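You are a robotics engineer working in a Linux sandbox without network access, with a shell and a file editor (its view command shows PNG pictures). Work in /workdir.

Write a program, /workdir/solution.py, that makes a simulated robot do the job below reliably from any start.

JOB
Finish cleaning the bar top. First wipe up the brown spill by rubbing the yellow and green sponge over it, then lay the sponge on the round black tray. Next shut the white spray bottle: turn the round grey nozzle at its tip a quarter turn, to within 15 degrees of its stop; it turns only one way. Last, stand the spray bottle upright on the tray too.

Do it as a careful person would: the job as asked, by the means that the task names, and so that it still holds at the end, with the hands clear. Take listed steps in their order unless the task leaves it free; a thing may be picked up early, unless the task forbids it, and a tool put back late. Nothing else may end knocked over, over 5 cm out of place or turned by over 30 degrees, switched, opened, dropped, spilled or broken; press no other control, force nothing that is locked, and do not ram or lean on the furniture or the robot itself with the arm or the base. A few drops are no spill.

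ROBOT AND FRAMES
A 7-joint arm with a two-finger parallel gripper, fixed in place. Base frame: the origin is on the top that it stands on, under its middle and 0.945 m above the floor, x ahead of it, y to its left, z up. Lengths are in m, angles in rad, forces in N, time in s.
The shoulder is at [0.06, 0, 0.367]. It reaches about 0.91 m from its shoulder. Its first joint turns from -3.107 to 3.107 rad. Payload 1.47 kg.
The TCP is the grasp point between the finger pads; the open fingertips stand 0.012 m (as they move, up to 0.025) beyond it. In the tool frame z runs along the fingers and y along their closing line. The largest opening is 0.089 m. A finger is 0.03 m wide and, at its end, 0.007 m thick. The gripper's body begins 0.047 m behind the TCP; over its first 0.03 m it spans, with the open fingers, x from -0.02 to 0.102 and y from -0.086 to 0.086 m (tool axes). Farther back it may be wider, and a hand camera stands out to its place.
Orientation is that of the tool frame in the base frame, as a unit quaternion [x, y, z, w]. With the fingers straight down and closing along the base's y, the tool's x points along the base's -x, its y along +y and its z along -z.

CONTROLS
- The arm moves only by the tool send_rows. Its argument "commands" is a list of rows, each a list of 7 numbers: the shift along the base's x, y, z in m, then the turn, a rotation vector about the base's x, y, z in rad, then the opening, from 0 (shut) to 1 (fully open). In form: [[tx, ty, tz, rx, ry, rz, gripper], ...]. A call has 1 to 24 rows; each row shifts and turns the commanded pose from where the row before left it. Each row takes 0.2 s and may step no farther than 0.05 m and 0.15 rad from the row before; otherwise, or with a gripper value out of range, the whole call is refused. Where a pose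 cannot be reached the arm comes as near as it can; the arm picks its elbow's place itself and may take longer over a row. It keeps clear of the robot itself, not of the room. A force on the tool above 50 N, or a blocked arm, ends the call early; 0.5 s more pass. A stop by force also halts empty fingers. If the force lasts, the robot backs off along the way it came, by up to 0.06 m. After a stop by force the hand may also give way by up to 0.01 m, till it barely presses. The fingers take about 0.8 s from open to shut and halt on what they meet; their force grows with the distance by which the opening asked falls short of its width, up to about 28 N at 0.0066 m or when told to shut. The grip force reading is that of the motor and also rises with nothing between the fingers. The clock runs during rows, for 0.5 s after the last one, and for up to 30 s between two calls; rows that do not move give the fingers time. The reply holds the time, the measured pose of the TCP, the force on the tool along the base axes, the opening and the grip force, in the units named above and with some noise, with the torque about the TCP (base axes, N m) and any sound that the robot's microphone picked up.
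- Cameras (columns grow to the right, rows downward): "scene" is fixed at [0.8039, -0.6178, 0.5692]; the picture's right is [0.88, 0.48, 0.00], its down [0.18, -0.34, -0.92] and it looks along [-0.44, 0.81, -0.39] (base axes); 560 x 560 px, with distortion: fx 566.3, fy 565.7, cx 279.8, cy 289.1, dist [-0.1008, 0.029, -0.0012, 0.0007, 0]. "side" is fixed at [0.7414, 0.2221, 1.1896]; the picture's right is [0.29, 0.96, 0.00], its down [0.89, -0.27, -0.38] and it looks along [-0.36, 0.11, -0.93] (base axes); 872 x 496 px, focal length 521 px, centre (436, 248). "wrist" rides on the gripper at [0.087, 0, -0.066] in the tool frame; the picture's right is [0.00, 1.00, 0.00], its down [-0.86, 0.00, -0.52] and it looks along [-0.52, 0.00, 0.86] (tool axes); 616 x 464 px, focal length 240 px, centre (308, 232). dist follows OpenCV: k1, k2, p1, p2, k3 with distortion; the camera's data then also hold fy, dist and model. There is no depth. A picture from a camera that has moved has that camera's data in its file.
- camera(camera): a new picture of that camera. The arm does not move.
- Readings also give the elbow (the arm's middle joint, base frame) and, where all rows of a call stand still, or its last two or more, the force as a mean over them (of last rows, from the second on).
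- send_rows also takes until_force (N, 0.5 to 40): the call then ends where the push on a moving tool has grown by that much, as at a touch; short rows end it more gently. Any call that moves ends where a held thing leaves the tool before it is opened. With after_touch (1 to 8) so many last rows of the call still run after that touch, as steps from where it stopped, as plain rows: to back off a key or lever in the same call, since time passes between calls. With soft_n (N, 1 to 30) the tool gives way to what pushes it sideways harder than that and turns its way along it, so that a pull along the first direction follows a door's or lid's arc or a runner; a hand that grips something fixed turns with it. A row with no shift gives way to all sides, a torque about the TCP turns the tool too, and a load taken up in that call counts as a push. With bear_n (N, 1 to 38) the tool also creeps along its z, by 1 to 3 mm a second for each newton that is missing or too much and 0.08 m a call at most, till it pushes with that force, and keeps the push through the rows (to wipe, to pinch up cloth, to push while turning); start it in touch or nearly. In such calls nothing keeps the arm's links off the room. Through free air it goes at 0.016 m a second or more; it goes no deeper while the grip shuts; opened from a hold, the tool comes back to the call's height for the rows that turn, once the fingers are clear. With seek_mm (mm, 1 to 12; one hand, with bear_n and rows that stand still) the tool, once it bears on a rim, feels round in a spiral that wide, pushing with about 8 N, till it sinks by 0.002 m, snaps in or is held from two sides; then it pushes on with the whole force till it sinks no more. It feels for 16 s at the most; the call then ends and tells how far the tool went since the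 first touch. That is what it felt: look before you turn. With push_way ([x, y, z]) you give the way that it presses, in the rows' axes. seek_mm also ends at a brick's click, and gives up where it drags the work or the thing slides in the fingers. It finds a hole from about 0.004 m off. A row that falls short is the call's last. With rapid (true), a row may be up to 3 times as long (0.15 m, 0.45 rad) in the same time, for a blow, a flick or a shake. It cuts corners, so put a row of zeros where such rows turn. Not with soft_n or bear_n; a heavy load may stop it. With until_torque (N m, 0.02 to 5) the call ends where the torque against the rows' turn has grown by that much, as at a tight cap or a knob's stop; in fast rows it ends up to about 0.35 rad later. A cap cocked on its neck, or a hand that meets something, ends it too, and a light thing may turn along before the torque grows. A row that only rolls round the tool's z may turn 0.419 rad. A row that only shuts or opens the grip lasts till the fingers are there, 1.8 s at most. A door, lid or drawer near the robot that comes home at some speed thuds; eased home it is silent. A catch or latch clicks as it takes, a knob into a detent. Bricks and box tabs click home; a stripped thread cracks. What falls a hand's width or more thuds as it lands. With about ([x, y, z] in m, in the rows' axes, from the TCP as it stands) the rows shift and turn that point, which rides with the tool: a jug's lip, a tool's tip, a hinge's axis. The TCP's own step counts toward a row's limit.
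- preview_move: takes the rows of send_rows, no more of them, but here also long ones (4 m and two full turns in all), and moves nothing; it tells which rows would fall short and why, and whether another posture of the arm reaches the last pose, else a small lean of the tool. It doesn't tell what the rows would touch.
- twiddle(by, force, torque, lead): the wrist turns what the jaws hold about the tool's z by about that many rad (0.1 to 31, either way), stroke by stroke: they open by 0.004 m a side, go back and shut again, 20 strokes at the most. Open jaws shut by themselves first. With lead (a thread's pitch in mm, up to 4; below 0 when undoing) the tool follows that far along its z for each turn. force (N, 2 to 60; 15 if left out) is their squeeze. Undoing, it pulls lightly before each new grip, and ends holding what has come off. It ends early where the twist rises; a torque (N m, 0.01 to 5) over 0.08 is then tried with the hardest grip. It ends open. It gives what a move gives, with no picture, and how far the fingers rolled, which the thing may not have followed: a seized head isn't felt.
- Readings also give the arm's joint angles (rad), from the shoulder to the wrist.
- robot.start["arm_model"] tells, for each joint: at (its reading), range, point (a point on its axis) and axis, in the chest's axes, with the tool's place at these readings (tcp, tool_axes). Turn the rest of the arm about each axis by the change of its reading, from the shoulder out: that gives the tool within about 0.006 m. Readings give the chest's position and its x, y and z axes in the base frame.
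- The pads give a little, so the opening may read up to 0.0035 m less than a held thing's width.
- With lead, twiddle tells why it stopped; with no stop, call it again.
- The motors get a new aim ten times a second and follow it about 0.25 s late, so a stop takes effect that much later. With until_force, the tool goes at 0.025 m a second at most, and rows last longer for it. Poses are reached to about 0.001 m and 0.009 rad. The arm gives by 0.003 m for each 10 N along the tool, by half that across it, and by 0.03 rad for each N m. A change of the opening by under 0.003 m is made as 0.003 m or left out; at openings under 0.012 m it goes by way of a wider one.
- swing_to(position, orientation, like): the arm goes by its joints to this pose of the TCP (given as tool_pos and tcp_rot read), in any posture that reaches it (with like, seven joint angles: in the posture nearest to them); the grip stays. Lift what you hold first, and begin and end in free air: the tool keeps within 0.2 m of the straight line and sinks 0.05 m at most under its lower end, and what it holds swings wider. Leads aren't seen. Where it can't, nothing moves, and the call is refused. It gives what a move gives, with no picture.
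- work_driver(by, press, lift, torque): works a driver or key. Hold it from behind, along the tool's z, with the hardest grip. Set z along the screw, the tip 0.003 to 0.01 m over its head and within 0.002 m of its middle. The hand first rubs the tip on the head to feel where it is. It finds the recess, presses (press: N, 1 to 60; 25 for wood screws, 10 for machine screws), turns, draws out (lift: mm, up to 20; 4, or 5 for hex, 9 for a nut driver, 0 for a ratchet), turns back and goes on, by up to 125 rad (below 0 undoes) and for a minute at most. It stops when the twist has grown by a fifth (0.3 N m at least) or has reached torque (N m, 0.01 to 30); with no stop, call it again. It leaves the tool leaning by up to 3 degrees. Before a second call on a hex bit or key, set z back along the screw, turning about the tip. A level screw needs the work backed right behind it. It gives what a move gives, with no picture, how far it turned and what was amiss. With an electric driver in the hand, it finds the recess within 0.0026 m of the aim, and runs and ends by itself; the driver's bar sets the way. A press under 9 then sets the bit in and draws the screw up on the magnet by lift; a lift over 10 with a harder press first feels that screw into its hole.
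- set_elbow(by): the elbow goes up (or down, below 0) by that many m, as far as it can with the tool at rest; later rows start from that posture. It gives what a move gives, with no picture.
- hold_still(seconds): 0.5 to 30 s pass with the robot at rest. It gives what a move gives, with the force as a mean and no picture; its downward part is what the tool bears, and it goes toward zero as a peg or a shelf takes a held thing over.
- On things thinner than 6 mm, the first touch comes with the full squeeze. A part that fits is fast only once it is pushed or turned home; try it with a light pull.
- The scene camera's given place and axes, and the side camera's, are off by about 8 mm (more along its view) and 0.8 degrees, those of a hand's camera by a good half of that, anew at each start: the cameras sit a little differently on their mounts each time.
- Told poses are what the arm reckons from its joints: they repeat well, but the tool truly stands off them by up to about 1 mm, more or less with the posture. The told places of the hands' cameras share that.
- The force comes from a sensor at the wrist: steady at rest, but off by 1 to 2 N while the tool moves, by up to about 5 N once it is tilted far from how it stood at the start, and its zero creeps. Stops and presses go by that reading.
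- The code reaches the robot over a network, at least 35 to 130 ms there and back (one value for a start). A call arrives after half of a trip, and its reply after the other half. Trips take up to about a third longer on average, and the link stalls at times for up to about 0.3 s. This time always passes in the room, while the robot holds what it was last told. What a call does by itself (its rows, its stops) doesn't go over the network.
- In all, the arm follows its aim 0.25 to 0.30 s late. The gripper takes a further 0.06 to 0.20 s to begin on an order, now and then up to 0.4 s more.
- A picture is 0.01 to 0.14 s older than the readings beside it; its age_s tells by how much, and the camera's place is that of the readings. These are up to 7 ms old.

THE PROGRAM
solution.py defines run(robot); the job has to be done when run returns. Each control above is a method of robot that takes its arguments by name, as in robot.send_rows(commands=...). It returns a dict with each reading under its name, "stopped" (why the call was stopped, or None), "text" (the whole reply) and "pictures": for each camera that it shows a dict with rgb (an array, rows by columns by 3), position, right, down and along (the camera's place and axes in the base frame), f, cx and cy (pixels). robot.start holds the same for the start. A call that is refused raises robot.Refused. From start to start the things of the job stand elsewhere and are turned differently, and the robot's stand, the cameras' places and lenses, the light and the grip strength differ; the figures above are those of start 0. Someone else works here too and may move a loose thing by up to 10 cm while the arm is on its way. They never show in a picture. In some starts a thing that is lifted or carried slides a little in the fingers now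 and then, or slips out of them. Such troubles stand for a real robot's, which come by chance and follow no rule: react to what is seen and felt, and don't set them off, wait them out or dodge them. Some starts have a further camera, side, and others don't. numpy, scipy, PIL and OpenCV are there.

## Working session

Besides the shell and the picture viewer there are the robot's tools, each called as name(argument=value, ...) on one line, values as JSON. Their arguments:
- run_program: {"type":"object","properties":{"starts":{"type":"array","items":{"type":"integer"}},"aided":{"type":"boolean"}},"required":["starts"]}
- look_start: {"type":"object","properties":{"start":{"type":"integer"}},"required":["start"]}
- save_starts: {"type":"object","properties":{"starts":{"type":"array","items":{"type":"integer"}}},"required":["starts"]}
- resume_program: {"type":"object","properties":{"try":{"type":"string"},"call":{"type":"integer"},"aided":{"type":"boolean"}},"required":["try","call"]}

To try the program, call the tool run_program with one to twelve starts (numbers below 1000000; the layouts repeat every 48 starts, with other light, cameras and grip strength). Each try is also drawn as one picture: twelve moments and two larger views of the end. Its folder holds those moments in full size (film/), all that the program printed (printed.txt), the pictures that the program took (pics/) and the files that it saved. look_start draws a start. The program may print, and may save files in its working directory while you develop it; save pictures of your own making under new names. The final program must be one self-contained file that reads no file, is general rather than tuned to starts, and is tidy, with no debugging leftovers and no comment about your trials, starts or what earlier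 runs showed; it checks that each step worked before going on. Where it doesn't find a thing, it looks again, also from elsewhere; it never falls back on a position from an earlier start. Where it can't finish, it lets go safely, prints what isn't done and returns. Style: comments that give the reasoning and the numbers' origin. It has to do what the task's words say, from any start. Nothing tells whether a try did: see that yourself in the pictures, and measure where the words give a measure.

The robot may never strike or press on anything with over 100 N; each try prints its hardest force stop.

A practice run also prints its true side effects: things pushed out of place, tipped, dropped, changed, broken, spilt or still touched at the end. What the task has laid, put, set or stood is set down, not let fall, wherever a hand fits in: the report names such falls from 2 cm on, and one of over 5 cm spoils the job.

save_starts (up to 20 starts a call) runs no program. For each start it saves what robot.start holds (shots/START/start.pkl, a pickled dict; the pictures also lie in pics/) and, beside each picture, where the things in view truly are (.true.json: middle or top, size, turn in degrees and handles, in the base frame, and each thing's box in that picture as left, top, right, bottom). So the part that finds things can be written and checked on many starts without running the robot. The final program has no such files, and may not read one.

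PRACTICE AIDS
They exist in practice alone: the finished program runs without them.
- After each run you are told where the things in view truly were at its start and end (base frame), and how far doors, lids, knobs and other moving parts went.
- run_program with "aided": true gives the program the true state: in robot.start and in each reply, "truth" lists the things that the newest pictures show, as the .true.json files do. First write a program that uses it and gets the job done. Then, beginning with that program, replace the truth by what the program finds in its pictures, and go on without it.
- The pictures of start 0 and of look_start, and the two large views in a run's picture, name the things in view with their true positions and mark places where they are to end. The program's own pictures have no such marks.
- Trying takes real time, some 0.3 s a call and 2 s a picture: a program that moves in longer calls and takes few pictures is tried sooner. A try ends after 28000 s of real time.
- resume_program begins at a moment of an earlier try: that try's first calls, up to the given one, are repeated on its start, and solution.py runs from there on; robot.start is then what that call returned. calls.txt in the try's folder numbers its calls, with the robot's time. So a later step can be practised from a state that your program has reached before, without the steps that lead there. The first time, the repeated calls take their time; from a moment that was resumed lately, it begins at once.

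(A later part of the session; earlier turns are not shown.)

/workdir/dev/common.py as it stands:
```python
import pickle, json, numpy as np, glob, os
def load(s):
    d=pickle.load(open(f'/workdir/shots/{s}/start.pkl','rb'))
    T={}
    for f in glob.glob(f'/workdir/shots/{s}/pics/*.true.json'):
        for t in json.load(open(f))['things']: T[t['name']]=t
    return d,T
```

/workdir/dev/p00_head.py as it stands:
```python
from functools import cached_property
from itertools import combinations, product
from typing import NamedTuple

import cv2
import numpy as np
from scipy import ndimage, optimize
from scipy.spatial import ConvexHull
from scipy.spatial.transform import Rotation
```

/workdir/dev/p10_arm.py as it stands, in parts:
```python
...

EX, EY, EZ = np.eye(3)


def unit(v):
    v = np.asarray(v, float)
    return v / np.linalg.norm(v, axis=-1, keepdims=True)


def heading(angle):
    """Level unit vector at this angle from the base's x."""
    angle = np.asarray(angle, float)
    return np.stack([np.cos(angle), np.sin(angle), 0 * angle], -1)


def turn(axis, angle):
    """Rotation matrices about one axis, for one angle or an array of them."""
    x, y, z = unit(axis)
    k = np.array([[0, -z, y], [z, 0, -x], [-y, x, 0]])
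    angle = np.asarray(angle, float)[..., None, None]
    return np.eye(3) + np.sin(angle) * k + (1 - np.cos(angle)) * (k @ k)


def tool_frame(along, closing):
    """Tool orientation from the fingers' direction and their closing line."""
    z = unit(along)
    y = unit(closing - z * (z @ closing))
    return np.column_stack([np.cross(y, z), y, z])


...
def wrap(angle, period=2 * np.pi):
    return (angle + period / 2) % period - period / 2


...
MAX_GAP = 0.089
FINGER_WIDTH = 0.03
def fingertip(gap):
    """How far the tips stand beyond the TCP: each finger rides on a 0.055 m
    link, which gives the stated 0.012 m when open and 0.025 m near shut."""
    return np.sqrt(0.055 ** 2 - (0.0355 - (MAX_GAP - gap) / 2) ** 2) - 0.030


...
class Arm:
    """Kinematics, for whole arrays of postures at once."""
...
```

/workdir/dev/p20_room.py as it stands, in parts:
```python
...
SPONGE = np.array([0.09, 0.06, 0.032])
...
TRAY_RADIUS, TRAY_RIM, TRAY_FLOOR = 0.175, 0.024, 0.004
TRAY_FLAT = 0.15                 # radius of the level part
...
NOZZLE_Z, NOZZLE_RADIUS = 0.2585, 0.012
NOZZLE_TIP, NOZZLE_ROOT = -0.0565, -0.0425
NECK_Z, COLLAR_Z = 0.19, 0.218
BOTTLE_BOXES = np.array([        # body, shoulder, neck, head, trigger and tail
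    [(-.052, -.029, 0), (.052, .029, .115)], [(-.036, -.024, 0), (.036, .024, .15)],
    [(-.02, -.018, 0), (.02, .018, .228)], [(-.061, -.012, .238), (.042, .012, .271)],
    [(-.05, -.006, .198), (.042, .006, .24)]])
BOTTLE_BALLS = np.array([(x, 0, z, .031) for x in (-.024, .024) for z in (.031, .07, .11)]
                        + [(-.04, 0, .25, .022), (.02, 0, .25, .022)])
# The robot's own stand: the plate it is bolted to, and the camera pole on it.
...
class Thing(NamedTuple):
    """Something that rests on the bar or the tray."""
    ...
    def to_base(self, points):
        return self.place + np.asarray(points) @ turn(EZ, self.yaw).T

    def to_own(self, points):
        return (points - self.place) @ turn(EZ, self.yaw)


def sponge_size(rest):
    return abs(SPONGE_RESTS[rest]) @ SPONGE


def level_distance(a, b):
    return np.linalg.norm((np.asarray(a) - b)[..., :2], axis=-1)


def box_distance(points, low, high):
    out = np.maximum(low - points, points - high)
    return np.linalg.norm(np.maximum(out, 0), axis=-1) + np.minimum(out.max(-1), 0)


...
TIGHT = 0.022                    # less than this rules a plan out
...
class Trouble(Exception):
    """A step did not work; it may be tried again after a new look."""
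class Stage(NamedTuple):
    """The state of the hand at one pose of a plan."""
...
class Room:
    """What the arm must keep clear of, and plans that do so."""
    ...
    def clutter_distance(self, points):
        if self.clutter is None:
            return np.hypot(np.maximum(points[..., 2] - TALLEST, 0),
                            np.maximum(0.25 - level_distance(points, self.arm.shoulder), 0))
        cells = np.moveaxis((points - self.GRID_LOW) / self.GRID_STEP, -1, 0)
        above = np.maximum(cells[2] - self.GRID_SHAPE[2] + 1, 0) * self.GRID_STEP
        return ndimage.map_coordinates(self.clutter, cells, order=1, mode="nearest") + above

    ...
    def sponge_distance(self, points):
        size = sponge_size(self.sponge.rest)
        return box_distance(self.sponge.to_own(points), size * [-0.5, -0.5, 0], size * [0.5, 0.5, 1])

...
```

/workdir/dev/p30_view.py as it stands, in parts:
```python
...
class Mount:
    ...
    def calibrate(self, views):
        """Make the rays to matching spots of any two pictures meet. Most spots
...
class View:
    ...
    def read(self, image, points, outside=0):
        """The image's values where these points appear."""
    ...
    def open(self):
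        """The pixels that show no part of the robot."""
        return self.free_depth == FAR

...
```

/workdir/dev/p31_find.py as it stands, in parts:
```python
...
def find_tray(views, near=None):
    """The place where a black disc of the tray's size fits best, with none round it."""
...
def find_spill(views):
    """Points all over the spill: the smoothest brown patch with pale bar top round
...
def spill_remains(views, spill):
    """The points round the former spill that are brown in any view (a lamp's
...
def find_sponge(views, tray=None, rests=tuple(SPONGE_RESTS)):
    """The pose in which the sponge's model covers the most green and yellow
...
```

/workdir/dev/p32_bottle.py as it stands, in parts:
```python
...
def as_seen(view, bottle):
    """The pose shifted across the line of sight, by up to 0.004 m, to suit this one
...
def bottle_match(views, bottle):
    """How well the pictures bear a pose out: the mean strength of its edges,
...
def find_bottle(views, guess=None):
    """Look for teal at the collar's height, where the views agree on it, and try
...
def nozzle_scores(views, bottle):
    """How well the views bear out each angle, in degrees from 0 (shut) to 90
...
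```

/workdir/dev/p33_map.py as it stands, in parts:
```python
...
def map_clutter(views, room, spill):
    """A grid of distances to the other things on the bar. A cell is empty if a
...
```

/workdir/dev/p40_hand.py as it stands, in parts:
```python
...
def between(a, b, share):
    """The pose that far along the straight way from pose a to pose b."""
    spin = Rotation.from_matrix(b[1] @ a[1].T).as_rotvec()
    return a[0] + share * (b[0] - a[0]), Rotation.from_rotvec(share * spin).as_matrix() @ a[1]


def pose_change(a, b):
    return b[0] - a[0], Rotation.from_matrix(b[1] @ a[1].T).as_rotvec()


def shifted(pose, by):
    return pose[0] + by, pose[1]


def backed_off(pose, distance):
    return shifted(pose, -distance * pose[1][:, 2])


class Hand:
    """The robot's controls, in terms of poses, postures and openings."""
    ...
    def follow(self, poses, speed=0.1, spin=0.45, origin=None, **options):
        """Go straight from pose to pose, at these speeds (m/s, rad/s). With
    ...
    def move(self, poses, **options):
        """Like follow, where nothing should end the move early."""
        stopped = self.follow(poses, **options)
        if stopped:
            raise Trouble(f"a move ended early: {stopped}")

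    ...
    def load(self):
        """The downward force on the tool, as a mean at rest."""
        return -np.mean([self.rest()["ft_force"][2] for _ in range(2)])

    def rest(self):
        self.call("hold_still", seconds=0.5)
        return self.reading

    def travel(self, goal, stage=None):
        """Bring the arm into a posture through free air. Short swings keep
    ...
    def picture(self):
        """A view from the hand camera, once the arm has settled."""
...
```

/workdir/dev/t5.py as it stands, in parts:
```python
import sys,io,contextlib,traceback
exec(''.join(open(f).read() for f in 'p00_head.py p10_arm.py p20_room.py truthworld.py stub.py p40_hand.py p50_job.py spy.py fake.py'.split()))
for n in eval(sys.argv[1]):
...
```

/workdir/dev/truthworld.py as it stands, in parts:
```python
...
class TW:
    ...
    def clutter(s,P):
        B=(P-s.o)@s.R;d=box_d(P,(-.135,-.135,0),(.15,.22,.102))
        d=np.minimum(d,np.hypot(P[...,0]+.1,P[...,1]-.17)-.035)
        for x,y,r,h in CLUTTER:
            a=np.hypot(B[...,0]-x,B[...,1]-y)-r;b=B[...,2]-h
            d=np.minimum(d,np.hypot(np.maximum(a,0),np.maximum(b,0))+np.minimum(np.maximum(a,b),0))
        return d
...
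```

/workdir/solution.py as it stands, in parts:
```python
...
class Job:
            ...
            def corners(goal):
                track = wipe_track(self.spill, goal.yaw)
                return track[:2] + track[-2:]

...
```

View /workdir/dev/v.png

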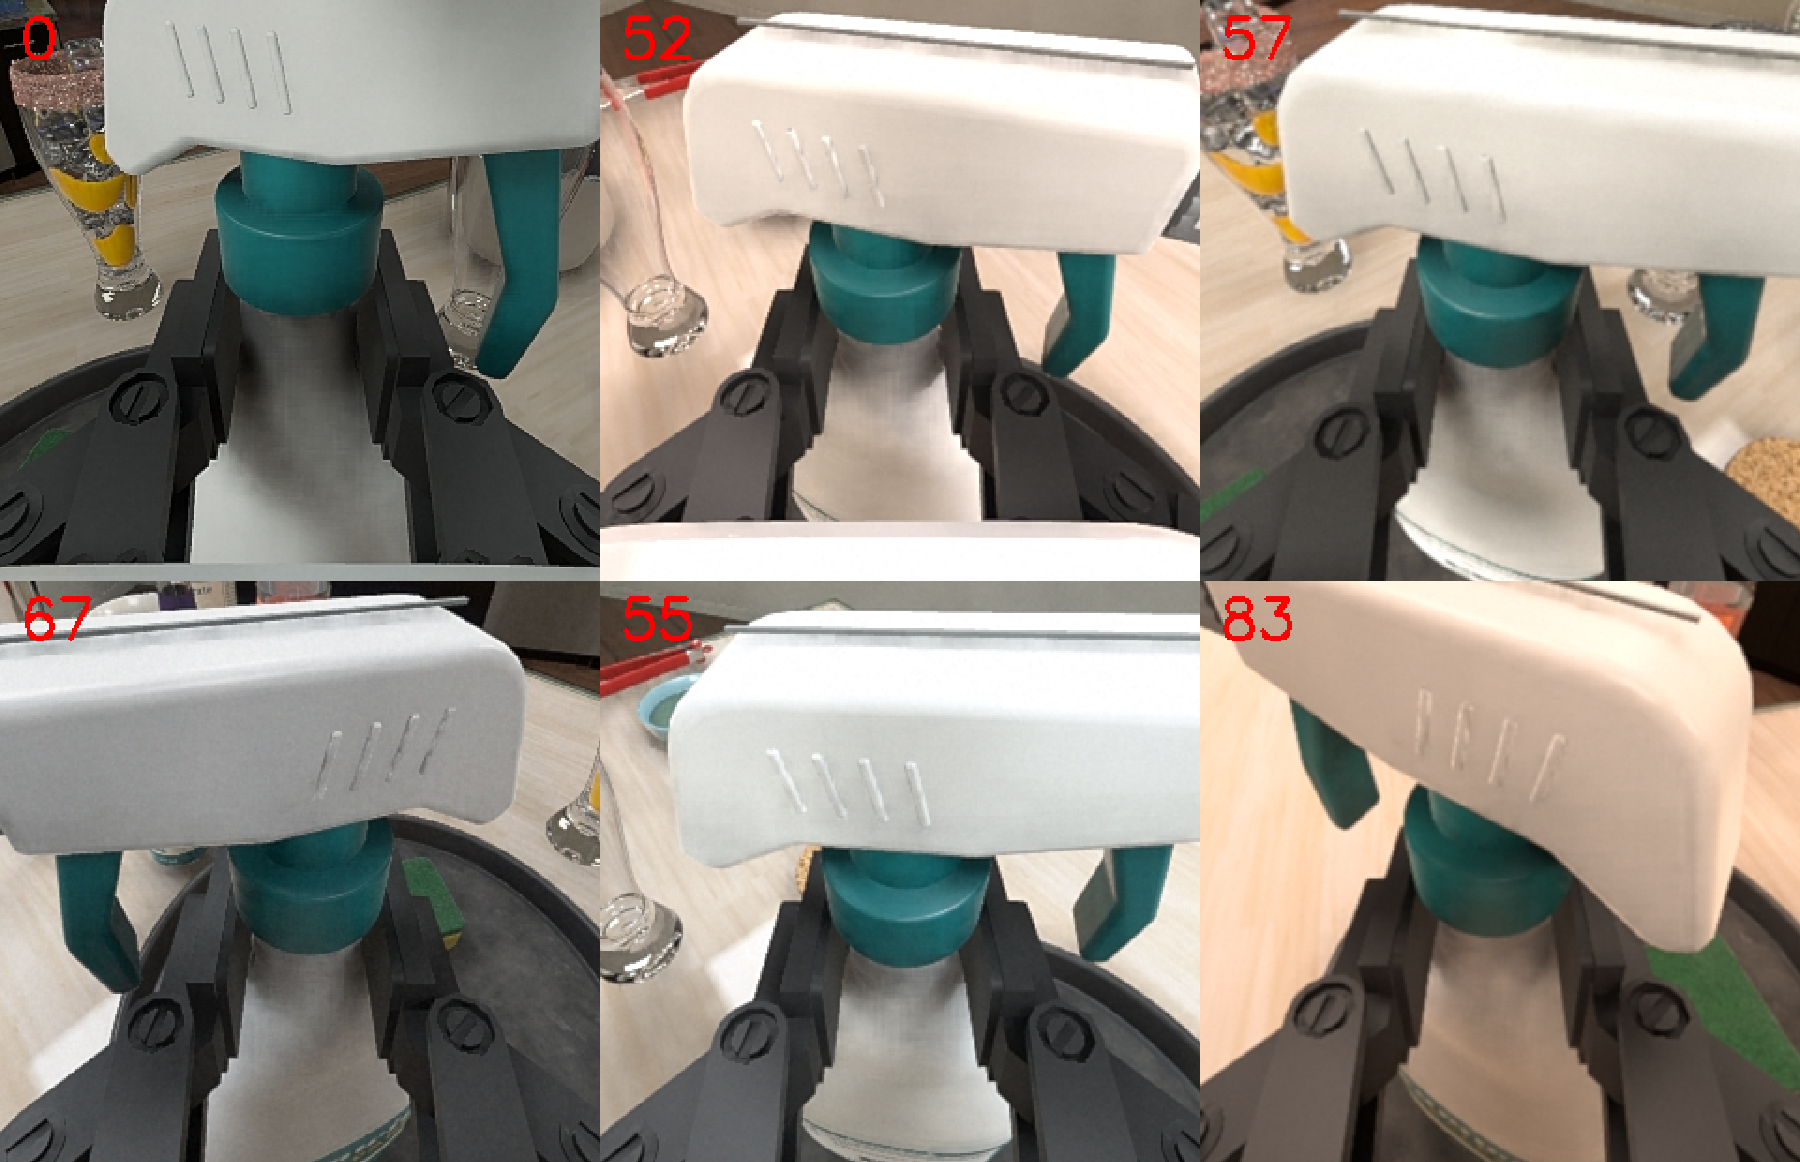

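```bash
cd /workdir/dev; cp p50_job.py p50_old.py; cat > p50_job.py <<'E'
# ---------------------------------------------------------------- grips and ways

CAMERA_PLACE = np.array([0.087, 0, -0.066])
# Things are best seen 12 degrees above the picture's middle, clear of the fingers.
SIGHT_LINE = np.array([-0.33, 0, 0.944])
CARRY = TRAY_RIM + 0.018         # loads ride just above the tray's rim
CARRY_POSES = 9
SPONGE_TURNS = np.radians(np.arange(-200, 201, 25))   # by which it may turn on its way
SPONGE_GRIP = 0.039              # squashes the 0.06 m sponge with about 7 N
SPONGE_BALLS = np.array([(x, y, 0.016, 0.018) for x in (-.03, 0, .03) for y in (-.015, .015)])
PRESS_GAP = 0.025                # both fingertips fit on the sponge
NOZZLE_GAP = 0.042               # 0.009 m to spare on each side
NECK_WIDTH, NECK_GAP = 0.031, 0.046   # any wider, and a finger would meet the trigger


def camera_poses(target, distances, elevations, azimuths):
    """Tool poses that aim the camera at a point, and the azimuth of each."""
    poses, sides = [], []
    for distance, elevation, azimuth in product(distances, np.radians(elevations), azimuths):
        out = np.cos(elevation) * heading(azimuth) + np.sin(elevation) * EZ
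        level = tool_frame(-out, heading(azimuth + np.pi / 2))
        for roll in np.radians(np.arange(0, 360, 60)):
            rot = level @ turn(EZ, roll) @ tool_frame(SIGHT_LINE, EY).T
            poses.append((target + distance * out - rot @ CAMERA_PLACE, rot))
            sides.append(azimuth)
    return poses, np.array(sides)


def sameness(sides, taken):
    """A cost for looking again from within 70 degrees of a side already taken."""
    return sum(0.04 * np.maximum(0, 1.2 - abs(wrap(sides - side))) for side in taken)


def holding(thing, grip):
    """The tool's pose, for a grip given in the thing's own frame."""
    return thing.to_base(grip[0]), turn(EZ, thing.yaw) @ grip[1]


def carry_places(start, goal, bow=0.0):
    """A level way from above one place to above another, bowed to one side."""
    way = (goal.place - start.place) * LEVEL
    aside = bow * np.cross(EZ, way) / (np.linalg.norm(way) + 0.01)
    return [Thing(start.place * LEVEL + CARRY * EZ + share * way + np.sin(np.pi * share) * aside,
                  start.yaw + share * (goal.yaw - start.yaw))
            for share in np.linspace(0, 1, CARRY_POSES)]


def lowest_corner(rot, gap):
    """From the TCP to the middle between the fingertips' lowest corners."""
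    side = -np.sign(np.round(rot[2, 0], 6)) * FINGER_WIDTH / 2
    return rot @ np.array([side, 0, fingertip(gap)])


def sponge_grips():
    """Grips across the sponge's width, leaning up to 30 degrees along it, with their
    costs. The tips stay 0.009 m above its underside: it squashes 0.005 m in wiping."""
    for lean, flip in product(np.radians([0, 15, -15, 30, -30]), (1, -1)):
        rot = tool_frame(np.sin(lean) * EX - np.cos(lean) * EZ, flip * EY)
        pads = -(fingertip(SPONGE_GRIP) - 0.011) * rot[:, 2]
        height = 0.009 - lowest_corner(rot, SPONGE_GRIP)[2]
        yield (pads * LEVEL + height * EZ, rot), 0.012 * abs(lean)


def wipe_track(spill, yaw):
    """Zigzag of sponge places over the spill's points. It moves broadside on,
    in lanes a third of its length apart, and its middle reaches the spill's ends."""
    frame = Thing(spill.mean(0), yaw)
    own = frame.to_own(spill)
    low, high = own.min(0), own.max(0)
    middle = (low + high) / 2
    half = max((high[0] - low[0]) / 2 - 0.024, 0.004)
    stroke = max((high[1] - low[1]) / 2, 0.025)
    lanes = np.linspace(-half, half, int(np.ceil(2 * half / 0.032)) + 1)
    return [Thing(frame.to_base(middle + [lane, end * (-1) ** k * stroke, 0]), yaw)
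            for k, lane in enumerate(lanes) for end in (-1, 1)]


def nozzle_grip(slant, roll, flip):
    """Pads on the nozzle's sides, in the bottle's frame. Slant 0 comes from the
    front, 90 degrees square to the axis; the whole is rolled about the axis. The
    fingers' leading corner stays 0.003 m short of the head."""
    along = np.cos(slant) * EX - np.sin(slant) * EZ
    across = np.sin(slant) * EX + np.cos(slant) * EZ
    past_axis = 0.009 * np.cos(2 * slant) if slant else FINGER_WIDTH / 2
    corner = np.array([NOZZLE_ROOT - 0.003, 0, past_axis])
    tcp = corner - FINGER_WIDTH / 2 * across - fingertip(2 * NOZZLE_RADIUS) * along
    return NOZZLE_Z * EZ + turn(EX, roll) @ tcp, turn(EX, roll) @ tool_frame(along, flip * EY)


def neck_grips():
    """Nearly level grips on the neck from the bottle's sides, with their costs. They
    lie just under the collar, which bears the bottle if it slides; the more they dip,
    the more askew it then hangs. None comes within 60 degrees of the trigger."""
    for side, way, dip in product(np.radians([60, 75, 90, 105, 120]), (1, -1), np.radians([0, 6, 12])):
        along = -np.cos(dip) * heading(way * side) - np.sin(dip) * EZ
        rot = tool_frame(along, heading(way * side + np.pi / 2))
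        yield (NECK_Z * EZ - 0.011 * along, rot), 0.03 * dip + 0.002 * side


# ---------------------------------------------------------------- the job

class Job:
    """Each step begins with a free hand, or with the sponge in it, and raises
    Trouble where its own checks fail."""

    TRIES = 5

    def __init__(self, robot):
        self.arm = Arm(robot.start)
        self.room = Room(self.arm)
        self.hand = Hand(robot, self.arm, self.room)
        self.offsets = cycle((0, 0.25, -0.25, 0.12, -0.12))   # no two sweeps alike
        self.views = []          # the pictures that the map is made from
        self.spill = None        # points all over it, as first seen
        self.wet = None          # those still to be wiped
        self.holds, self.grip = "", None     # what is held, and how, in its own frame
        self.nozzle = 90         # degrees that it has still to turn
        self.least_match = 0.5   # of a picture that shows the bottle in its place
        self.alarm = None        # the pose and match when one last did not

    def attempt(self, step):
        """Run a step. After trouble: let go, look at things anew, and try again."""
        for again in range(self.TRIES):
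            try:
                if again and self.room.clutter is not None:
                    self.map_room()
                step()
                return True
            except Trouble as trouble:
                print(f"{step.__name__}: {trouble}")
                with suppress(Trouble):
                    self.let_go()
        return False

    def plan(self, paths, stages, costs=0.0, from_here=False):
        now = self.hand.posture
        return self.room.plan(paths, stages, now, np.array(costs), now if from_here else None)

    # ------------------------------------------------------------ looking

    def look_from(self, poses, costs):
        """Take a picture from the best of these poses; gives it and the index."""
        plan = self.plan([[pose] for pose in poses], [Stage(self.hand.gap)], costs)
        if plan is None:
            raise Trouble("no place to look from")
        self.hand.travel(plan.posture)
        return self.hand.picture(), plan.index

    def overview(self, place, count=2):
        """Pictures of a place's surroundings from high up, from different sides."""
        azimuths = (np.arange(8) + self.room.random.random()) * np.pi / 4
        poses, sides = camera_poses(place * LEVEL + 0.12 * EZ, (0.4, 0.5), (50, 70), azimuths)
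        views, taken = [], []
        for _ in range(count):
            view, index = self.look_from(poses, sameness(sides, taken))
            views.append(view)
            taken.append(sides[index])
        return views

    def sweep(self):
        """Pictures of all that lies within reach, from about 0.65 m up: out along
        an inner arc and back along an outer one. The hand is rolled and leant
        differently for each, which the camera's calibration needs."""
        hand, offset = self.hand, next(self.offsets)
        if self.room.clutter is None and hand.pose[0][2] < 0.52:
            hand.move([shifted(hand.pose, (0.52 - hand.pose[0][2]) * EZ)], speed=0.15)
        way = 1 if hand.posture[0] > 0 else -1
        inner = [(way * (turned + offset), -0.55, 0, 1.9, -0.3 * roll, 1.7, roll) for turned, roll
                 in zip((1.0, 0.5, 0, -0.5, -1.0), way * np.array([-1.5, 0, 1.5, 0, -1.5]))]
        outer = [(way * (turned + offset), 0.35, 0, 1.05, -0.25 * roll, 1.5, roll) for turned, roll
                 in zip((-0.95, -0.5, 0, 0.5, 0.95), way * np.array([0, -1.0, 0, 1.0, 0]))]
        views = []
        for posture in inner + outer:
            hand.travel(np.array(posture, float))
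            views.append(hand.picture())
        return views

    def survey(self):
        """Calibrate the camera, find the four things and map the rest."""
        room = self.room
        self.hand.grip(MAX_GAP)
        self.views = views = self.sweep()
        if not self.hand.mount.calibrate(views):
            raise Trouble("the camera could not be calibrated")
        room.tray = find_tray(views) or room.tray
        room.bottle = find_bottle(views) or room.bottle
        room.sponge = find_sponge(views, room.tray) or room.sponge
        if self.spill is None:
            self.spill = self.wet = find_spill(views)
        things = dict(tray=room.tray, bottle=room.bottle, sponge=room.sponge, spill=self.spill)
        missing = [name for name, thing in things.items() if thing is None]
        if missing:
            raise Trouble("not found: " + ", ".join(missing))
        self.map_room()

    def map_room(self):
        """Look round the two things that are to be gripped, and map the clutter."""
        room = self.room
        by_bottle = self.overview(room.bottle.place)
        room.bottle = find_bottle(by_bottle, room.bottle) or room.bottle
        by_sponge = self.overview(room.sponge.place)
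        room.sponge = find_sponge(by_sponge, room.tray) or room.sponge
        self.views = self.views[:10] + by_bottle + by_sponge
        room.clutter = map_clutter(self.views, room, self.spill)

    def relocate(self, find, last, name):
        """Look for a thing round its last place, then everywhere."""
        for look in (lambda: self.overview(last.place), lambda: self.overview(last.place, 3), self.sweep):
            thing = find(look())
            if thing is not None:
                return thing
        raise Trouble(f"the {name} is not to be seen")

    def see_sponge(self, views=None):
        """Update the sponge, by default from where the hand is; tells whether
        that shows it lying as thought, as nearly as a grip needs."""
        room, before = self.room, self.room.sponge
        find = partial(find_sponge, tray=room.tray)
        seen = find(views or [self.hand.picture()])
        if seen is None:
            room.sponge = self.relocate(find, before, "sponge")
            return False
        turned = wrap(seen.yaw - before.yaw, np.pi)
        room.sponge = seen._replace(yaw=before.yaw + turned)
        return (level_distance(seen.place, before.place) < 0.012 and abs(turned) < 0.2
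                and sponge_size(seen.rest)[2] == sponge_size(before.rest)[2])

    def see_tray(self):
        """Update the tray, and the sponge on it, from above; gives the pictures."""
        room = self.room
        views = self.overview(room.tray.place)
        room.tray = find_tray(views, room.tray) or self.relocate(find_tray, room.tray, "tray")
        self.see_sponge(views)
        return views

    def on_tray(self, thing):
        """Whether the sponge or the bottle, 0.11 m long at most, is within the rim."""
        return (level_distance(thing.place, self.room.tray.place) < TRAY_RADIUS - 0.065
                and thing.rest in ("flat", "flipped"))

    # ------------------------------------------------------------ holding and letting go

    def held_thing(self):
        """Where the held thing is now, going by the grip."""
        pos, rot = self.hand.pose
        own = rot @ self.grip[1].T
        return Thing(pos - own @ self.grip[0], np.arctan2(own[1, 0], own[0, 0]))

    def resting(self, thing):
        """The thing as it would rest on the bar or the tray below it."""
        inside = level_distance(thing.place, self.room.tray.place) < TRAY_RADIUS
        return thing._replace(place=thing.place * LEVEL + inside * TRAY_FLOOR * EZ)

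    def lower(self, touch):
        """Lower the held thing till what is under it bears on it with this force.
        It may have slid in the fingers, so the whole way is felt for."""
        hand, here = self.hand, self.held_thing()
        lowest = shifted(hand.pose, self.resting(here).place - here.place - 0.005 * EZ)
        hanging = hand.load()
        for _ in range(3):
            # The reading is noisy in motion, so a stop is confirmed at rest.
            stopped = hand.follow([lowest], speed=0.012, until_force=touch)
            if not stopped or hanging - hand.load() > 0.4 * touch:
                return

    def let_go(self):
        """Set down what is held, if anything, and draw the hand back from it."""
        hand, room = self.hand, self.room
        if not self.holds:
            return
        out = (self.held_thing().place - room.tray.place) * LEVEL
        off_rim = np.linalg.norm(out) - TRAY_RADIUS
        held = self.has_sponge() if self.holds == "sponge" else hand.gap > 0.01
        if held and abs(off_rim) < 0.07:
            hand.follow([shifted(hand.pose, (np.copysign(0.07, off_rim) - off_rim) * unit(out))],
                        until_force=5)
        if held:
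            # The bottle weighs 8 N: most of that, so that it stands flat.
            self.lower(2.5 if self.holds == "sponge" else 5.5)
        thing, holds, self.holds = self.resting(self.held_thing()), self.holds, ""
        if holds == "sponge":
            room.sponge = thing
            hand.grip(SPONGE[1] + 0.018)
            hand.move([shifted(hand.pose, 0.07 * EZ)])
        else:
            # Barely open, the fingers still steady it while it rocks upright.
            room.bottle = thing
            hand.grip(NECK_WIDTH + 0.005)
            hand.grip(NECK_GAP)
            hand.move([backed_off(hand.pose, 0.07)], speed=0.05)

    # ------------------------------------------------------------ the sponge

    def sponge_places(self):
        """Places for the sponge on the tray, with their costs: on the half
        that is away from the bottle, which leaves that a free way in."""
        tray = self.room.tray.place
        away = np.arctan2(*(tray - self.room.bottle.place)[1::-1])
        return [(tray + 0.075 * heading(away + side) + TRAY_FLOOR * EZ, 0.004 * abs(side))
                for side in np.radians([0, 45, -45, 90, -90])]

    def errand(self, yaw):
        """The outermost places that the sponge has to reach next, turned this way."""
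        if not len(self.wet):
            return [Thing(self.room.tray.place + TRAY_FLOOR * EZ, yaw)]
        track = wipe_track(self.wet, yaw)
        return track[:2] + track[-2:]

    def plan_pickup(self, sponge):
        """The best grip on a sponge lying there for its errand, and its plan; or None twice."""
        paths, costs, grips = [], [], []
        for turned in SPONGE_TURNS:
            errand = self.errand(sponge.yaw + turned)
            places = [sponge] + carry_places(sponge, errand[0]) + errand
            for grip, cost in sponge_grips():
                path = [holding(place, grip) for place in places]
                paths.append([shifted(path[0], 0.065 * EZ)] + path)
                costs.append(cost + 0.003 * abs(turned))
                grips.append(grip)
        stages = [Stage(MAX_GAP, touch="bar")] * 2 + [Stage(SPONGE_GRIP, touch="bar")] * (len(places) - 1)
        plan = self.plan(paths, stages, costs)
        return plan and grips[plan.index], plan

    def take_sponge(self):
        """Get the sponge into the fingers, first drawing it out to where they fit."""
        room = self.room
        for _ in range(15):
            if room.sponge.rest in ("side", "end"):
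                self.topple_sponge()
                continue
            grip, plan = self.plan_pickup(room.sponge)
            clearance = plan.clearance if plan else 0
            if clearance < 0.03 and self.drag_sponge(self.roomier_place(clearance)):
                continue
            if plan is None:
                raise Trouble("the sponge is out of reach")
            if self.pick_up(grip, plan.posture):
                return
        raise Trouble("the sponge could not be picked up")

    def pick_up(self, grip, posture):
        hand = self.hand
        hand.grip(MAX_GAP)
        hand.travel(posture)
        if not self.see_sponge():
            return False
        pose = holding(self.room.sponge, grip)
        hand.move([shifted(pose, 0.04 * EZ)])
        if not hand.follow([pose], speed=0.025, until_force=6):
            hand.grip(SPONGE_GRIP)
            if self.has_sponge():
                self.holds, self.grip = "sponge", grip
                hand.follow([shifted(pose, CARRY * EZ)], speed=0.06)
                if self.has_sponge():
                    return True
            self.holds = ""
            hand.grip(MAX_GAP)
        hand.move([shifted(pose, 0.065 * EZ)])
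        self.see_sponge()
        return False

    def has_sponge(self):
        """Empty fingers at this opening read no force."""
        return self.hand.squeeze > 2.5 and self.hand.gap > SPONGE_GRIP - 0.004

    def check_sponge(self):
        if not self.has_sponge():
            raise Trouble("the sponge slipped out")

    def roomier_place(self, clearance):
        """The nearest place on the way to the spill (or to the tray's middle, if it is
        in there) where the sponge can be gripped with room to spare; else the best."""
        sponge, tray, best = self.room.sponge, self.room.tray.place, None
        aim = tray if level_distance(sponge.place, tray) < TRAY_RADIUS else self.spill.mean(0)
        way = unit((aim - sponge.place) * LEVEL)
        for distance in np.arange(0.03, level_distance(aim, sponge.place), 0.025):
            there = sponge._replace(place=sponge.place + distance * way)
            dry = box_distance(there.to_own(self.wet), -SPONGE / 2, SPONGE / 2).min(initial=1)
            if clearance > 0.045 or dry < (0.003 if clearance else -0.01):
                break
            _, plan = self.plan_pickup(there)
            if plan and plan.clearance > clearance + 0.004:
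                best, clearance = there.place, plan.clearance
        return best

    def drag_sponge(self, goal):
        """Draw the sponge towards a place under two fingertips: the hand reaches
        farther that way, and fits into tighter corners. False if it cannot."""
        if goal is None:
            return False
        place = self.room.sponge.place
        way, distance = unit(goal - place), np.linalg.norm(goal - place)
        # Pressed behind its middle it slides; pressed ahead of it, it slowly rolls
        # over, so that is done only for want of reach, and for a short way.
        return any(self.press_and_draw(place + ahead * way + SPONGE[2] * EZ, way * min(most, distance + 0.006))
                   for ahead, most in ((-0.008, 1), (-0.008, 0.06), (-0.001, 0.04), (0.007, 0.025), (0.014, 0.018)))

    def topple_sponge(self):
        """Roll a sponge that stands on a narrow side back onto a broad one."""
        sponge = self.room.sponge
        height, across = sponge_size(sponge.rest)[2], heading(sponge.yaw + np.pi / 2)
        inward = np.sign(across @ (self.room.tray.place - sponge.place)) * across
        if not any(self.press_and_draw(sponge.place + 0.008 * way + height * EZ, height * way)
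                   for way in (inward, -inward)):
            raise Trouble("the sponge stands on its side, out of reach")

    def press_and_draw(self, point, stroke):
        """Press on the sponge at this point and draw along; False if out of reach."""
        hand, room, paths, costs = self.hand, self.room, [], []
        outward = np.arctan2(*(point - self.arm.shoulder)[1::-1])
        for side, lean, flip in product(np.radians([0, 15, -15, 35, -35, 90, -90, 135, -135, 180]),
                                        np.radians([12, 25, 35, 43, 50, 58]), (1, -1)):
            rot = tool_frame(np.sin(lean) * heading(outward + side) - np.cos(lean) * EZ,
                             flip * heading(outward + side + np.pi / 2))
            pose = (point - 0.005 * EZ - lowest_corner(rot, PRESS_GAP), rot)
            drawn = [shifted(pose, share * stroke) for share in np.linspace(0, 1, 6)]
            paths.append([shifted(drawn[0], 0.05 * EZ)] + drawn + [shifted(drawn[-1], 0.05 * EZ)])
            costs.append(0.01 * lean + 0.01 * (rot[2, 0] < 0))    # the camera sees more from above
        plan = self.plan(paths, [Stage(PRESS_GAP, touch="bar")] * 8, costs)
        if plan is None:
            return False
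        hand.grip(PRESS_GAP)
        hand.travel(plan.posture)
        before = room.sponge
        if self.see_sponge():
            pressed = shifted(paths[plan.index][1], room.sponge.place - before.place)
            hand.move([shifted(pressed, 0.017 * EZ)])
            hand.follow([shifted(pressed, -0.004 * EZ)], speed=0.02, until_force=3)
            hand.follow([shifted(hand.pose, stroke)], speed=0.05, bear_n=4, push_way=[0, 0, -1])
            hand.move([shifted(hand.pose, 0.05 * EZ)])
            room.sponge = room.sponge._replace(place=room.sponge.place + stroke)
            self.see_sponge()
        return True

    def sponge_stage(self, touch=""):
        centres = (SPONGE_BALLS[:, :3] - self.grip[0]) @ self.grip[1]
        return Stage(SPONGE_GRIP, np.column_stack([centres, SPONGE_BALLS[:, 3]]), touch)

    def carry_sponge(self, errands, costs):
        """Carry the sponge low over the bar to above the start of the best
        of these errands (lists of places); gives that start."""
        hand, here, last = self.hand, self.held_thing(), CARRY_POSES - 1
        paths = [[holding(place, self.grip) for place in carry_places(here, errand[0]) + errand]
                 for errand in errands]
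        stages = [self.sponge_stage("bar")] * len(paths[0])
        plan = self.plan(paths, stages, costs, from_here=True)
        if plan and plan.clearance > TIGHT:
            hand.move(paths[plan.index][:CARRY_POSES])
        else:
            # The arm needs another posture or a way round.
            plan = self.plan([path[last:] for path in paths], stages[last:], costs)
            if plan is None:
                raise Trouble("no way to carry the sponge")
            hand.travel(plan.posture, self.sponge_stage())
        self.check_sponge()
        return errands[plan.index][0]

    def wipe(self):
        """Rub over the spill, there and back, till no brown is left."""
        hand = self.hand
        if not self.holds:
            self.take_sponge()
        for _ in range(3):
            yaw = self.held_thing().yaw
            start = self.carry_sponge([self.errand(yaw + turned) for turned in SPONGE_TURNS],
                                      0.003 * abs(SPONGE_TURNS))
            track = [holding(place, self.grip) for place in wipe_track(self.wet, start.yaw)]
            hand.move([shifted(track[0], 0.02 * EZ)])
            hand.follow([shifted(track[0], -0.004 * EZ)], speed=0.02, until_force=3)
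            self.check_sponge()
            # 6 N keeps the whole underside on the bar and the fingertips off it.
            hand.follow(track[1:] + track[-2::-1], speed=0.06, origin=track[0],
                        bear_n=6, push_way=[0, 0, -1])
            self.check_sponge()
            hand.move([shifted(hand.pose, CARRY * EZ)], speed=0.06)
            left, share_seen = spill_remains(self.look_past_sponge(), self.spill)
            if len(left):
                self.wet = left
            elif share_seen > 0.85:
                break
        else:
            print("After three rubbings the bar could not be seen to be quite clean.")
        self.wet = np.zeros((0, 3))

    def look_past_sponge(self):
        """Pictures of the spill's place with the sponge held low, from two places,
        since a lamp's glare can hide brown from one."""
        hand, middle, views = self.hand, self.spill.mean(0), []
        rot = hand.pose[1]
        sight = rot @ np.array([-0.18, 0, 0.984])    # 21 degrees above the picture's middle
        options = list(product((0.2, 0.25), (0.06, 0.03, 0)))
        for side in (-1, 1, 0):
            poses = [(middle + sight * height / sight[2] + side * aside * rot[:, 1] - rot @ CAMERA_PLACE, rot)
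                     for height, aside in options]
            paths = [[between(hand.pose, pose, share) for share in (1 / 3, 2 / 3, 1)] for pose in poses]
            plan = len(views) < 2 and self.plan(paths, [self.sponge_stage()] * 3,
                                                [0.2 * (h - a) for h, a in options], from_here=True)
            if plan:
                hand.move([poses[plan.index]])
                self.check_sponge()
                views.append(hand.picture())
        return views or [hand.picture()]

    def lay_sponge(self):
        hand, room = self.hand, self.room
        if not self.holds:
            self.take_sponge()
        for _ in range(3):
            yaw = self.held_thing().yaw
            options = list(product(self.sponge_places(), np.radians([0, 40, -40, 80, -80])))
            goal = self.carry_sponge([[Thing(place, yaw + turned)] for (place, _), turned in options],
                                     [cost + 0.003 * abs(turned) for (_, cost), turned in options])
            room.tray = find_tray([hand.picture()], room.tray) or room.tray
            if level_distance(goal.place, room.tray.place) < TRAY_FLAT - 0.055:
                break
        self.check_sponge()
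        self.let_go()
        self.see_sponge()
        if not self.on_tray(room.sponge):
            raise Trouble("the sponge does not lie on the tray")

    # ------------------------------------------------------------ the bottle

    def study_bottle(self, taken):
        """Fix the bottle's pose from two close views, best a little ahead of its
        sides, where nozzle and trigger show; gives them. `taken` gathers their sides."""
        room, views = self.room, []
        self.hand.grip(NOZZLE_GAP)
        for _ in range(7):
            bottle = room.bottle
            poses, sides = camera_poses(bottle.to_base([-0.025, 0, 0.24]), (0.19, 0.23), (30, 50),
                                        bottle.yaw + np.radians(np.arange(40, 321, 20)))
            off_best = abs(abs(wrap(sides - bottle.yaw)) - np.radians(105))
            view, index = self.look_from(poses, 0.006 * off_best + sameness(sides, taken))
            taken.append(sides[index])
            views.append(view)
            found = find_bottle(views, bottle)
            if found is None or min(bottle_match([v], as_seen(v, found)) for v in views) < 0.5:
                # It has been moved meanwhile, or one of the views is poor.
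                found = find_bottle([view], bottle)
                views = [view] if found else []
            room.bottle = found or self.relocate(partial(find_bottle, guess=bottle), bottle, "bottle")
            if len(views) == 2:
                break
        else:
            raise Trouble("the bottle's pose is unclear")
        if self.alarm and level_distance(*(b.to_base([NOZZLE_TIP, 0, 0]) for b in (self.alarm[0], found))) < 0.003:
            # It had not moved: from there, its edges merely show less well.
            self.least_match = self.alarm[1] - 0.05
        self.alarm = None
        return views

    def bottle_in_place(self):
        """Whether a picture from here shows the bottle where it is thought to be."""
        view, bottle = self.hand.picture(), self.room.bottle
        match = bottle_match([view], as_seen(view, bottle))
        if match < self.least_match:
            self.alarm = bottle, match
            self.room.bottle = find_bottle([view], bottle) or bottle
        return match >= self.least_match

    def read_nozzle(self):
        """Look at the bottle, and at the nozzle's labels once it has been turned.
        They read true to 5 degrees; the fingers' own roll is the better measure,
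        unless two pairs of views show that the nozzle has not followed it."""
        taken = []
        views = self.study_bottle(taken)
        if self.nozzle == 90:
            return
        scores = 0.4 * np.exp(-((np.arange(91) - self.nozzle) / 10) ** 2)
        scores += nozzle_scores(views, self.room.bottle)
        if abs(scores.argmax() - self.nozzle) > 8:
            scores += nozzle_scores(self.study_bottle(taken), self.room.bottle)
        if abs(scores.argmax() - self.nozzle) > 8:
            self.nozzle = scores.argmax()

    def shut_nozzle(self):
        """Turn the nozzle till its OFF label is on top."""
        for _ in range(8):
            self.read_nozzle()
            if self.nozzle < 6:
                return
            # Where the arm cannot swing through it all, it takes a second grip.
            if not any(self.turn_nozzle(np.radians(self.nozzle) / strokes) for strokes in (1, 2, 3)):
                raise Trouble("the nozzle is out of reach")
        raise Trouble("the nozzle does not follow the fingers")

    def turn_nozzle(self, angle):
        """One stroke, anticlockwise as seen from the front, which is the way from
        the OFF label to the top. False if the arm cannot make it."""
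        hand, bottle, paths, costs = self.hand, self.room.bottle, [], []
        # The closing line never goes past upright, to keep off the trigger.
        firsts = np.linspace(angle - np.pi / 2, np.pi / 2, int((np.pi - angle) / 0.25) + 1)
        for slant, first, flip in product(np.radians([90, 68, 45, 22, 0]), firsts, (1, -1)):
            arc = [holding(bottle, nozzle_grip(slant, roll, flip)) for roll in np.linspace(first, first - angle, 9)]
            paths.append([backed_off(arc[0], 0.05)] + arc + [backed_off(arc[-1], 0.05)])
            costs.append(0.008 * abs(np.sin(2 * slant)) + 0.004 * abs(first - angle / 2) + 0.003 * (flip < 0))
        plan = self.plan(paths, [Stage(NOZZLE_GAP, touch="bottle")] * 11, costs)
        if plan is None:
            return False
        ready, *arc, _ = paths[plan.index]
        hand.grip(NOZZLE_GAP)
        hand.travel(plan.posture)
        hand.move([ready])
        if not self.bottle_in_place():
            return True
        if not hand.follow([arc[0]], speed=0.04) and self.bottle_in_place():
            hand.follow([arc[0]])
            hand.grip(0)
            if abs(hand.gap - 2 * NOZZLE_RADIUS) < 0.004:
                # At the stop the twist would begin to tip the bottle.
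                hand.follow(arc[1:], spin=0.3, origin=arc[0], until_torque=0.3)
                self.nozzle -= np.degrees(np.linalg.norm(pose_change(arc[0], hand.pose)[1]))
            hand.grip(NOZZLE_GAP)
        hand.move([backed_off(hand.pose, 0.05)], speed=0.05)
        return True

    def bottle_ways(self):
        """Ways for the bottle to places on the tray's level part, opposite the sponge,
        with their costs. A way is bowed where the straight one passes too near a thing."""
        room, tray = self.room, self.room.tray.place + TRAY_FLOOR * EZ
        away = np.arctan2(*(tray - room.sponge.place)[1::-1])

        def tightness(way):
            centres = np.array([place.to_base(BOTTLE_BALLS[:, :3]) for place in way])
            free = np.minimum(room.clutter_distance(centres), room.sponge_distance(centres))
            return max(0, 0.025 - (free - BOTTLE_BALLS[:, 3]).min())

        for (radius, side), turned in product(((0.06, 0), (0.08, 0.7), (0.08, -0.7), (0.09, 0)),
                                              np.radians([0, 40, -40, 80, -80, 120, -120])):
            goal = Thing(tray + radius * heading(away + side), room.bottle.yaw + turned)
            ways = [carry_places(room.bottle, goal, bow) + [goal] for bow in (0, 0.06, -0.06, 0.12, -0.12)]
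            way = min(ways, key=tightness)
            if tightness(way) < 0.02:
                yield way, (tightness(way) + 0.003 * abs(turned) + 0.03 * radius
                            + 0.03 * level_distance(goal.place, room.bottle.place))

    def stand_bottle(self):
        """Carry the bottle by its neck, level and low, and set it on the tray."""
        hand, room = self.hand, self.room
        self.see_tray()
        if not self.on_tray(room.sponge):
            self.lay_sponge()
        self.study_bottle([])
        paths, costs, grips = [], [], []
        for (way, way_cost), (grip, grip_cost) in product(self.bottle_ways(), neck_grips()):
            path = [holding(place, grip) for place in [room.bottle] + way]
            paths.append([backed_off(path[0], 0.07)] + path + [backed_off(path[-1], 0.07)])
            costs.append(way_cost + grip_cost)
            grips.append(grip)
        stages = [Stage(NECK_GAP, touch="bottle")] * 2 + [Stage(NECK_GAP, carrying_bottle=True)] * (CARRY_POSES + 2)
        plan = paths and self.plan(paths, stages, costs)
        if not plan:
            raise Trouble("no way to carry the bottle to the tray")
        ready, pose, *carry = paths[plan.index][:-2]
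        hand.grip(NECK_GAP)
        hand.travel(plan.posture)
        hand.move([ready])
        if not self.bottle_in_place():
            raise Trouble("the bottle has been moved")
        if not hand.follow([pose], speed=0.04):
            empty = hand.load()
            hand.grip(0)
        if abs(hand.gap - NECK_WIDTH) > 0.005:
            hand.grip(NECK_GAP)
            hand.move([ready], speed=0.05)
            raise Trouble("the fingers missed the bottle's neck")
        self.holds, self.grip = "bottle", grips[plan.index]
        for way in (carry[:1], carry[1:]):
            hand.move(way, speed=0.06, spin=0.3)
            if hand.load() - empty < 4:
                raise Trouble("the bottle's weight is not on the hand")
        self.let_go()

    def inspect(self):
        """With the hand well away, see that both things are on the tray; else put that right."""
        room = self.room
        for _ in range(3):
            find = partial(find_bottle, guess=room.bottle)
            room.bottle = self.resting(find(self.see_tray()) or self.relocate(find, room.bottle, "upright bottle"))
            if not self.on_tray(room.sponge):
                self.lay_sponge()
            elif not self.on_tray(room.bottle):
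                self.stand_bottle()
            else:
                return
        raise Trouble("the things do not stay on the tray")


def run(robot):
    job = Job(robot)
    steps = [(job.survey, "finding the things"), (job.wipe, "wiping up the spill"),
             (job.lay_sponge, "laying the sponge on the tray"), (job.shut_nozzle, "shutting the nozzle"),
             (job.stand_bottle, "standing the bottle on the tray"),
             (job.inspect, "making sure that sponge and bottle are on the tray")]
    for k, (step, _) in enumerate(steps):
        if not job.attempt(step):
            print("Not done:", "; ".join(name for _, name in steps[k:]))
            return
    print("The spill is wiped up, the nozzle is shut, and sponge and bottle are on the tray.")
E
python - <<'E'
s=open('p00_head.py').read()
s=s.replace("from functools import cached_property\nfrom itertools import combinations, product","from contextlib import suppress\nfrom functools import cached_property, partial\nfrom itertools import combinations, cycle, product")
open('p00_head.py','w').write(s)
s=open('p10_arm.py').read()
s=s.replace("EX, EY, EZ = np.eye(3)\n","EX, EY, EZ = np.eye(3)\nLEVEL = EX + EY                  # a factor that drops the height\n")
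open('p10_arm.py','w').write(s)
s=open('p20_room.py').read()
s=s.replace("[(-.052, -.029, 0), (.052, .029, .115)]","[(-.054, -.029, 0), (.054, .029, .115)]").replace("[(-.061, -.012, .238), (.042, .012, .271)]","[(-.058, -.012, .236), (.04, .012, .271)]").replace("[(-.05, -.006, .198), (.042, .006, .24)]","[(-.047, -.007, .2), (.04, .007, .24)]").replace("[(-.04, 0, .25, .022), (.02, 0, .25, .022)]","[(-.038, 0, .25, .022), (.02, 0, .25, .022)]")
open('p20_room.py','w').write(s)
E
cat fake.py t5.py
```

```text
# kinematic stand-in for the robot, for planner tests
from common import *
import copy
class Fake:
    class Refused(Exception):pass
    def __init__(s,n):
        d,T=load(n);s.T=T;s.start=dict(d,truth=list(T.values()));s.A=Arm(d);s.q=np.array(d['joint angles']);s.gap=.089;s.t=0;s.W=TW(T);s.sp=Thing(s.W.s,s.W.sy);s.b=Thing(s.W.b,s.W.by);s.noz=90.;s.hold=None;s.minc=9
    def rep(s,st=None):
        p,R=s.A.pose(s.q)
        return {'t':round(s.t,1),'tool_pos':np.round(p,4).tolist(),'tcp_rot':Rotation.from_matrix(R).as_quat().tolist(),'joint angles':s.q.tolist(),'finger_gap':s.gap,'gripper_force':8 if s.hold else 0,'ft_force':[0,0,-8 if s.hold=='b' and p[2]>.2 else 0],'stopped':st,'text':'t:'}
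    def truth(s):
        T=copy.deepcopy(s.T);T['sponge']['centre']=(s.sp.place+[0,0,.016]).tolist();T['sponge']['corners']=s.sp.to_base([[.045,.03,0],[-.045,.03,0],[-.045,-.03,0],[.045,-.03,0]]).tolist()
        T['spray bottle']['centre']=s.b.to_base([-.005,0,.135]).tolist();T['spray bottle']['yaw']=np.degrees(s.b.yaw);T['spray bottle nozzle']['now']=s.noz
        return list(T.values())
    def camera(s,camera):return {'pictures':{'wrist':{'rgb':np.zeros((2,2,3),np.uint8)}},'truth':s.truth()}
    def hold_still(s,seconds):s.t+=seconds;return s.rep()
    def swing_to(s,position,orientation,like):
        for q in np.linspace(s.q,like,8)[1:]:s.go(q)
        s.t+=1.7;return s.rep()
    def go(s,q,drag=False):
        p0,R0=s.A.pose(s.q);s.q=np.array(q);p,R=s.A.pose(q);M=R@R0.T;dy=np.arctan2(M[1,0],M[0,0])
        mv=lambda t:Thing(p+M@(t.place-p0),t.yaw+dy)
        if s.hold=='s' or drag:s.sp=mv(s.sp)
        if s.hold=='b':s.b=mv(s.b)
        if s.hold=='n':s.noz+=np.degrees(Rotation.from_matrix(M).as_rotvec()@heading(s.b.yaw))
    def send_rows(s,commands,**k):
        for c in commands:
            p,R=s.A.pose(s.q);c=np.array(c);w=c[6]*.089
            if w<.04 and not s.hold:
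                if np.linalg.norm(p-s.sp.place)<.05 and w>.03:s.hold='s'
                elif w==0:s.hold='b' if p[2]<.22 else 'n'
            if w>.04:s.hold=None
            s.gap={'b':.031,'n':.024}.get(s.hold,w)
            q,e=s.A.step(s.q,p+c[:3],Rotation.from_rotvec(c[3:6]).as_matrix()@R,5);s.go(q,'bear_n' in k and not s.hold);s.t+=.2
            if e>.002 or s.A.slack(q)<0:return s.rep('short')
        s.t+=.5;return s.rep()
import sys,io,contextlib,traceback
exec(''.join(open(f).read() for f in 'p00_head.py p10_arm.py p20_room.py truthworld.py stub.py p40_hand.py p50_job.py spy.py fake.py'.split()))
for n in eval(sys.argv[1]):
    t=time.time();TRUTH.clear();F=Fake(n);o=io.StringIO()
    with contextlib.redirect_stdout(o):
        try:run(F)
        except Exception:print('EXC',traceback.format_exc()[-600:])
    open(f'/tmp/fake{n}.txt','w').write(o.getvalue())
    L=o.getvalue().split('\n');bad=[l for l in L if l.startswith(('wipe','lay_','shut_','stand_','EXC')) or 'Error' in l]
    pl=[(l.split()[1][:9],l.split()[4].strip(',')) for l in L if l.startswith('    plan') and 'None' not in l and 'look_from' not in l and 'spill_left' not in l]
    print(n,'%.0fs sim %.0f'%(time.time()-t,F.t),'swings',sum('swing_to' in l for l in L),'noz %.0f'%F.noz,' '.join(a[:5]+b[1:] for a,b in pl),bad,flush=True)
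```

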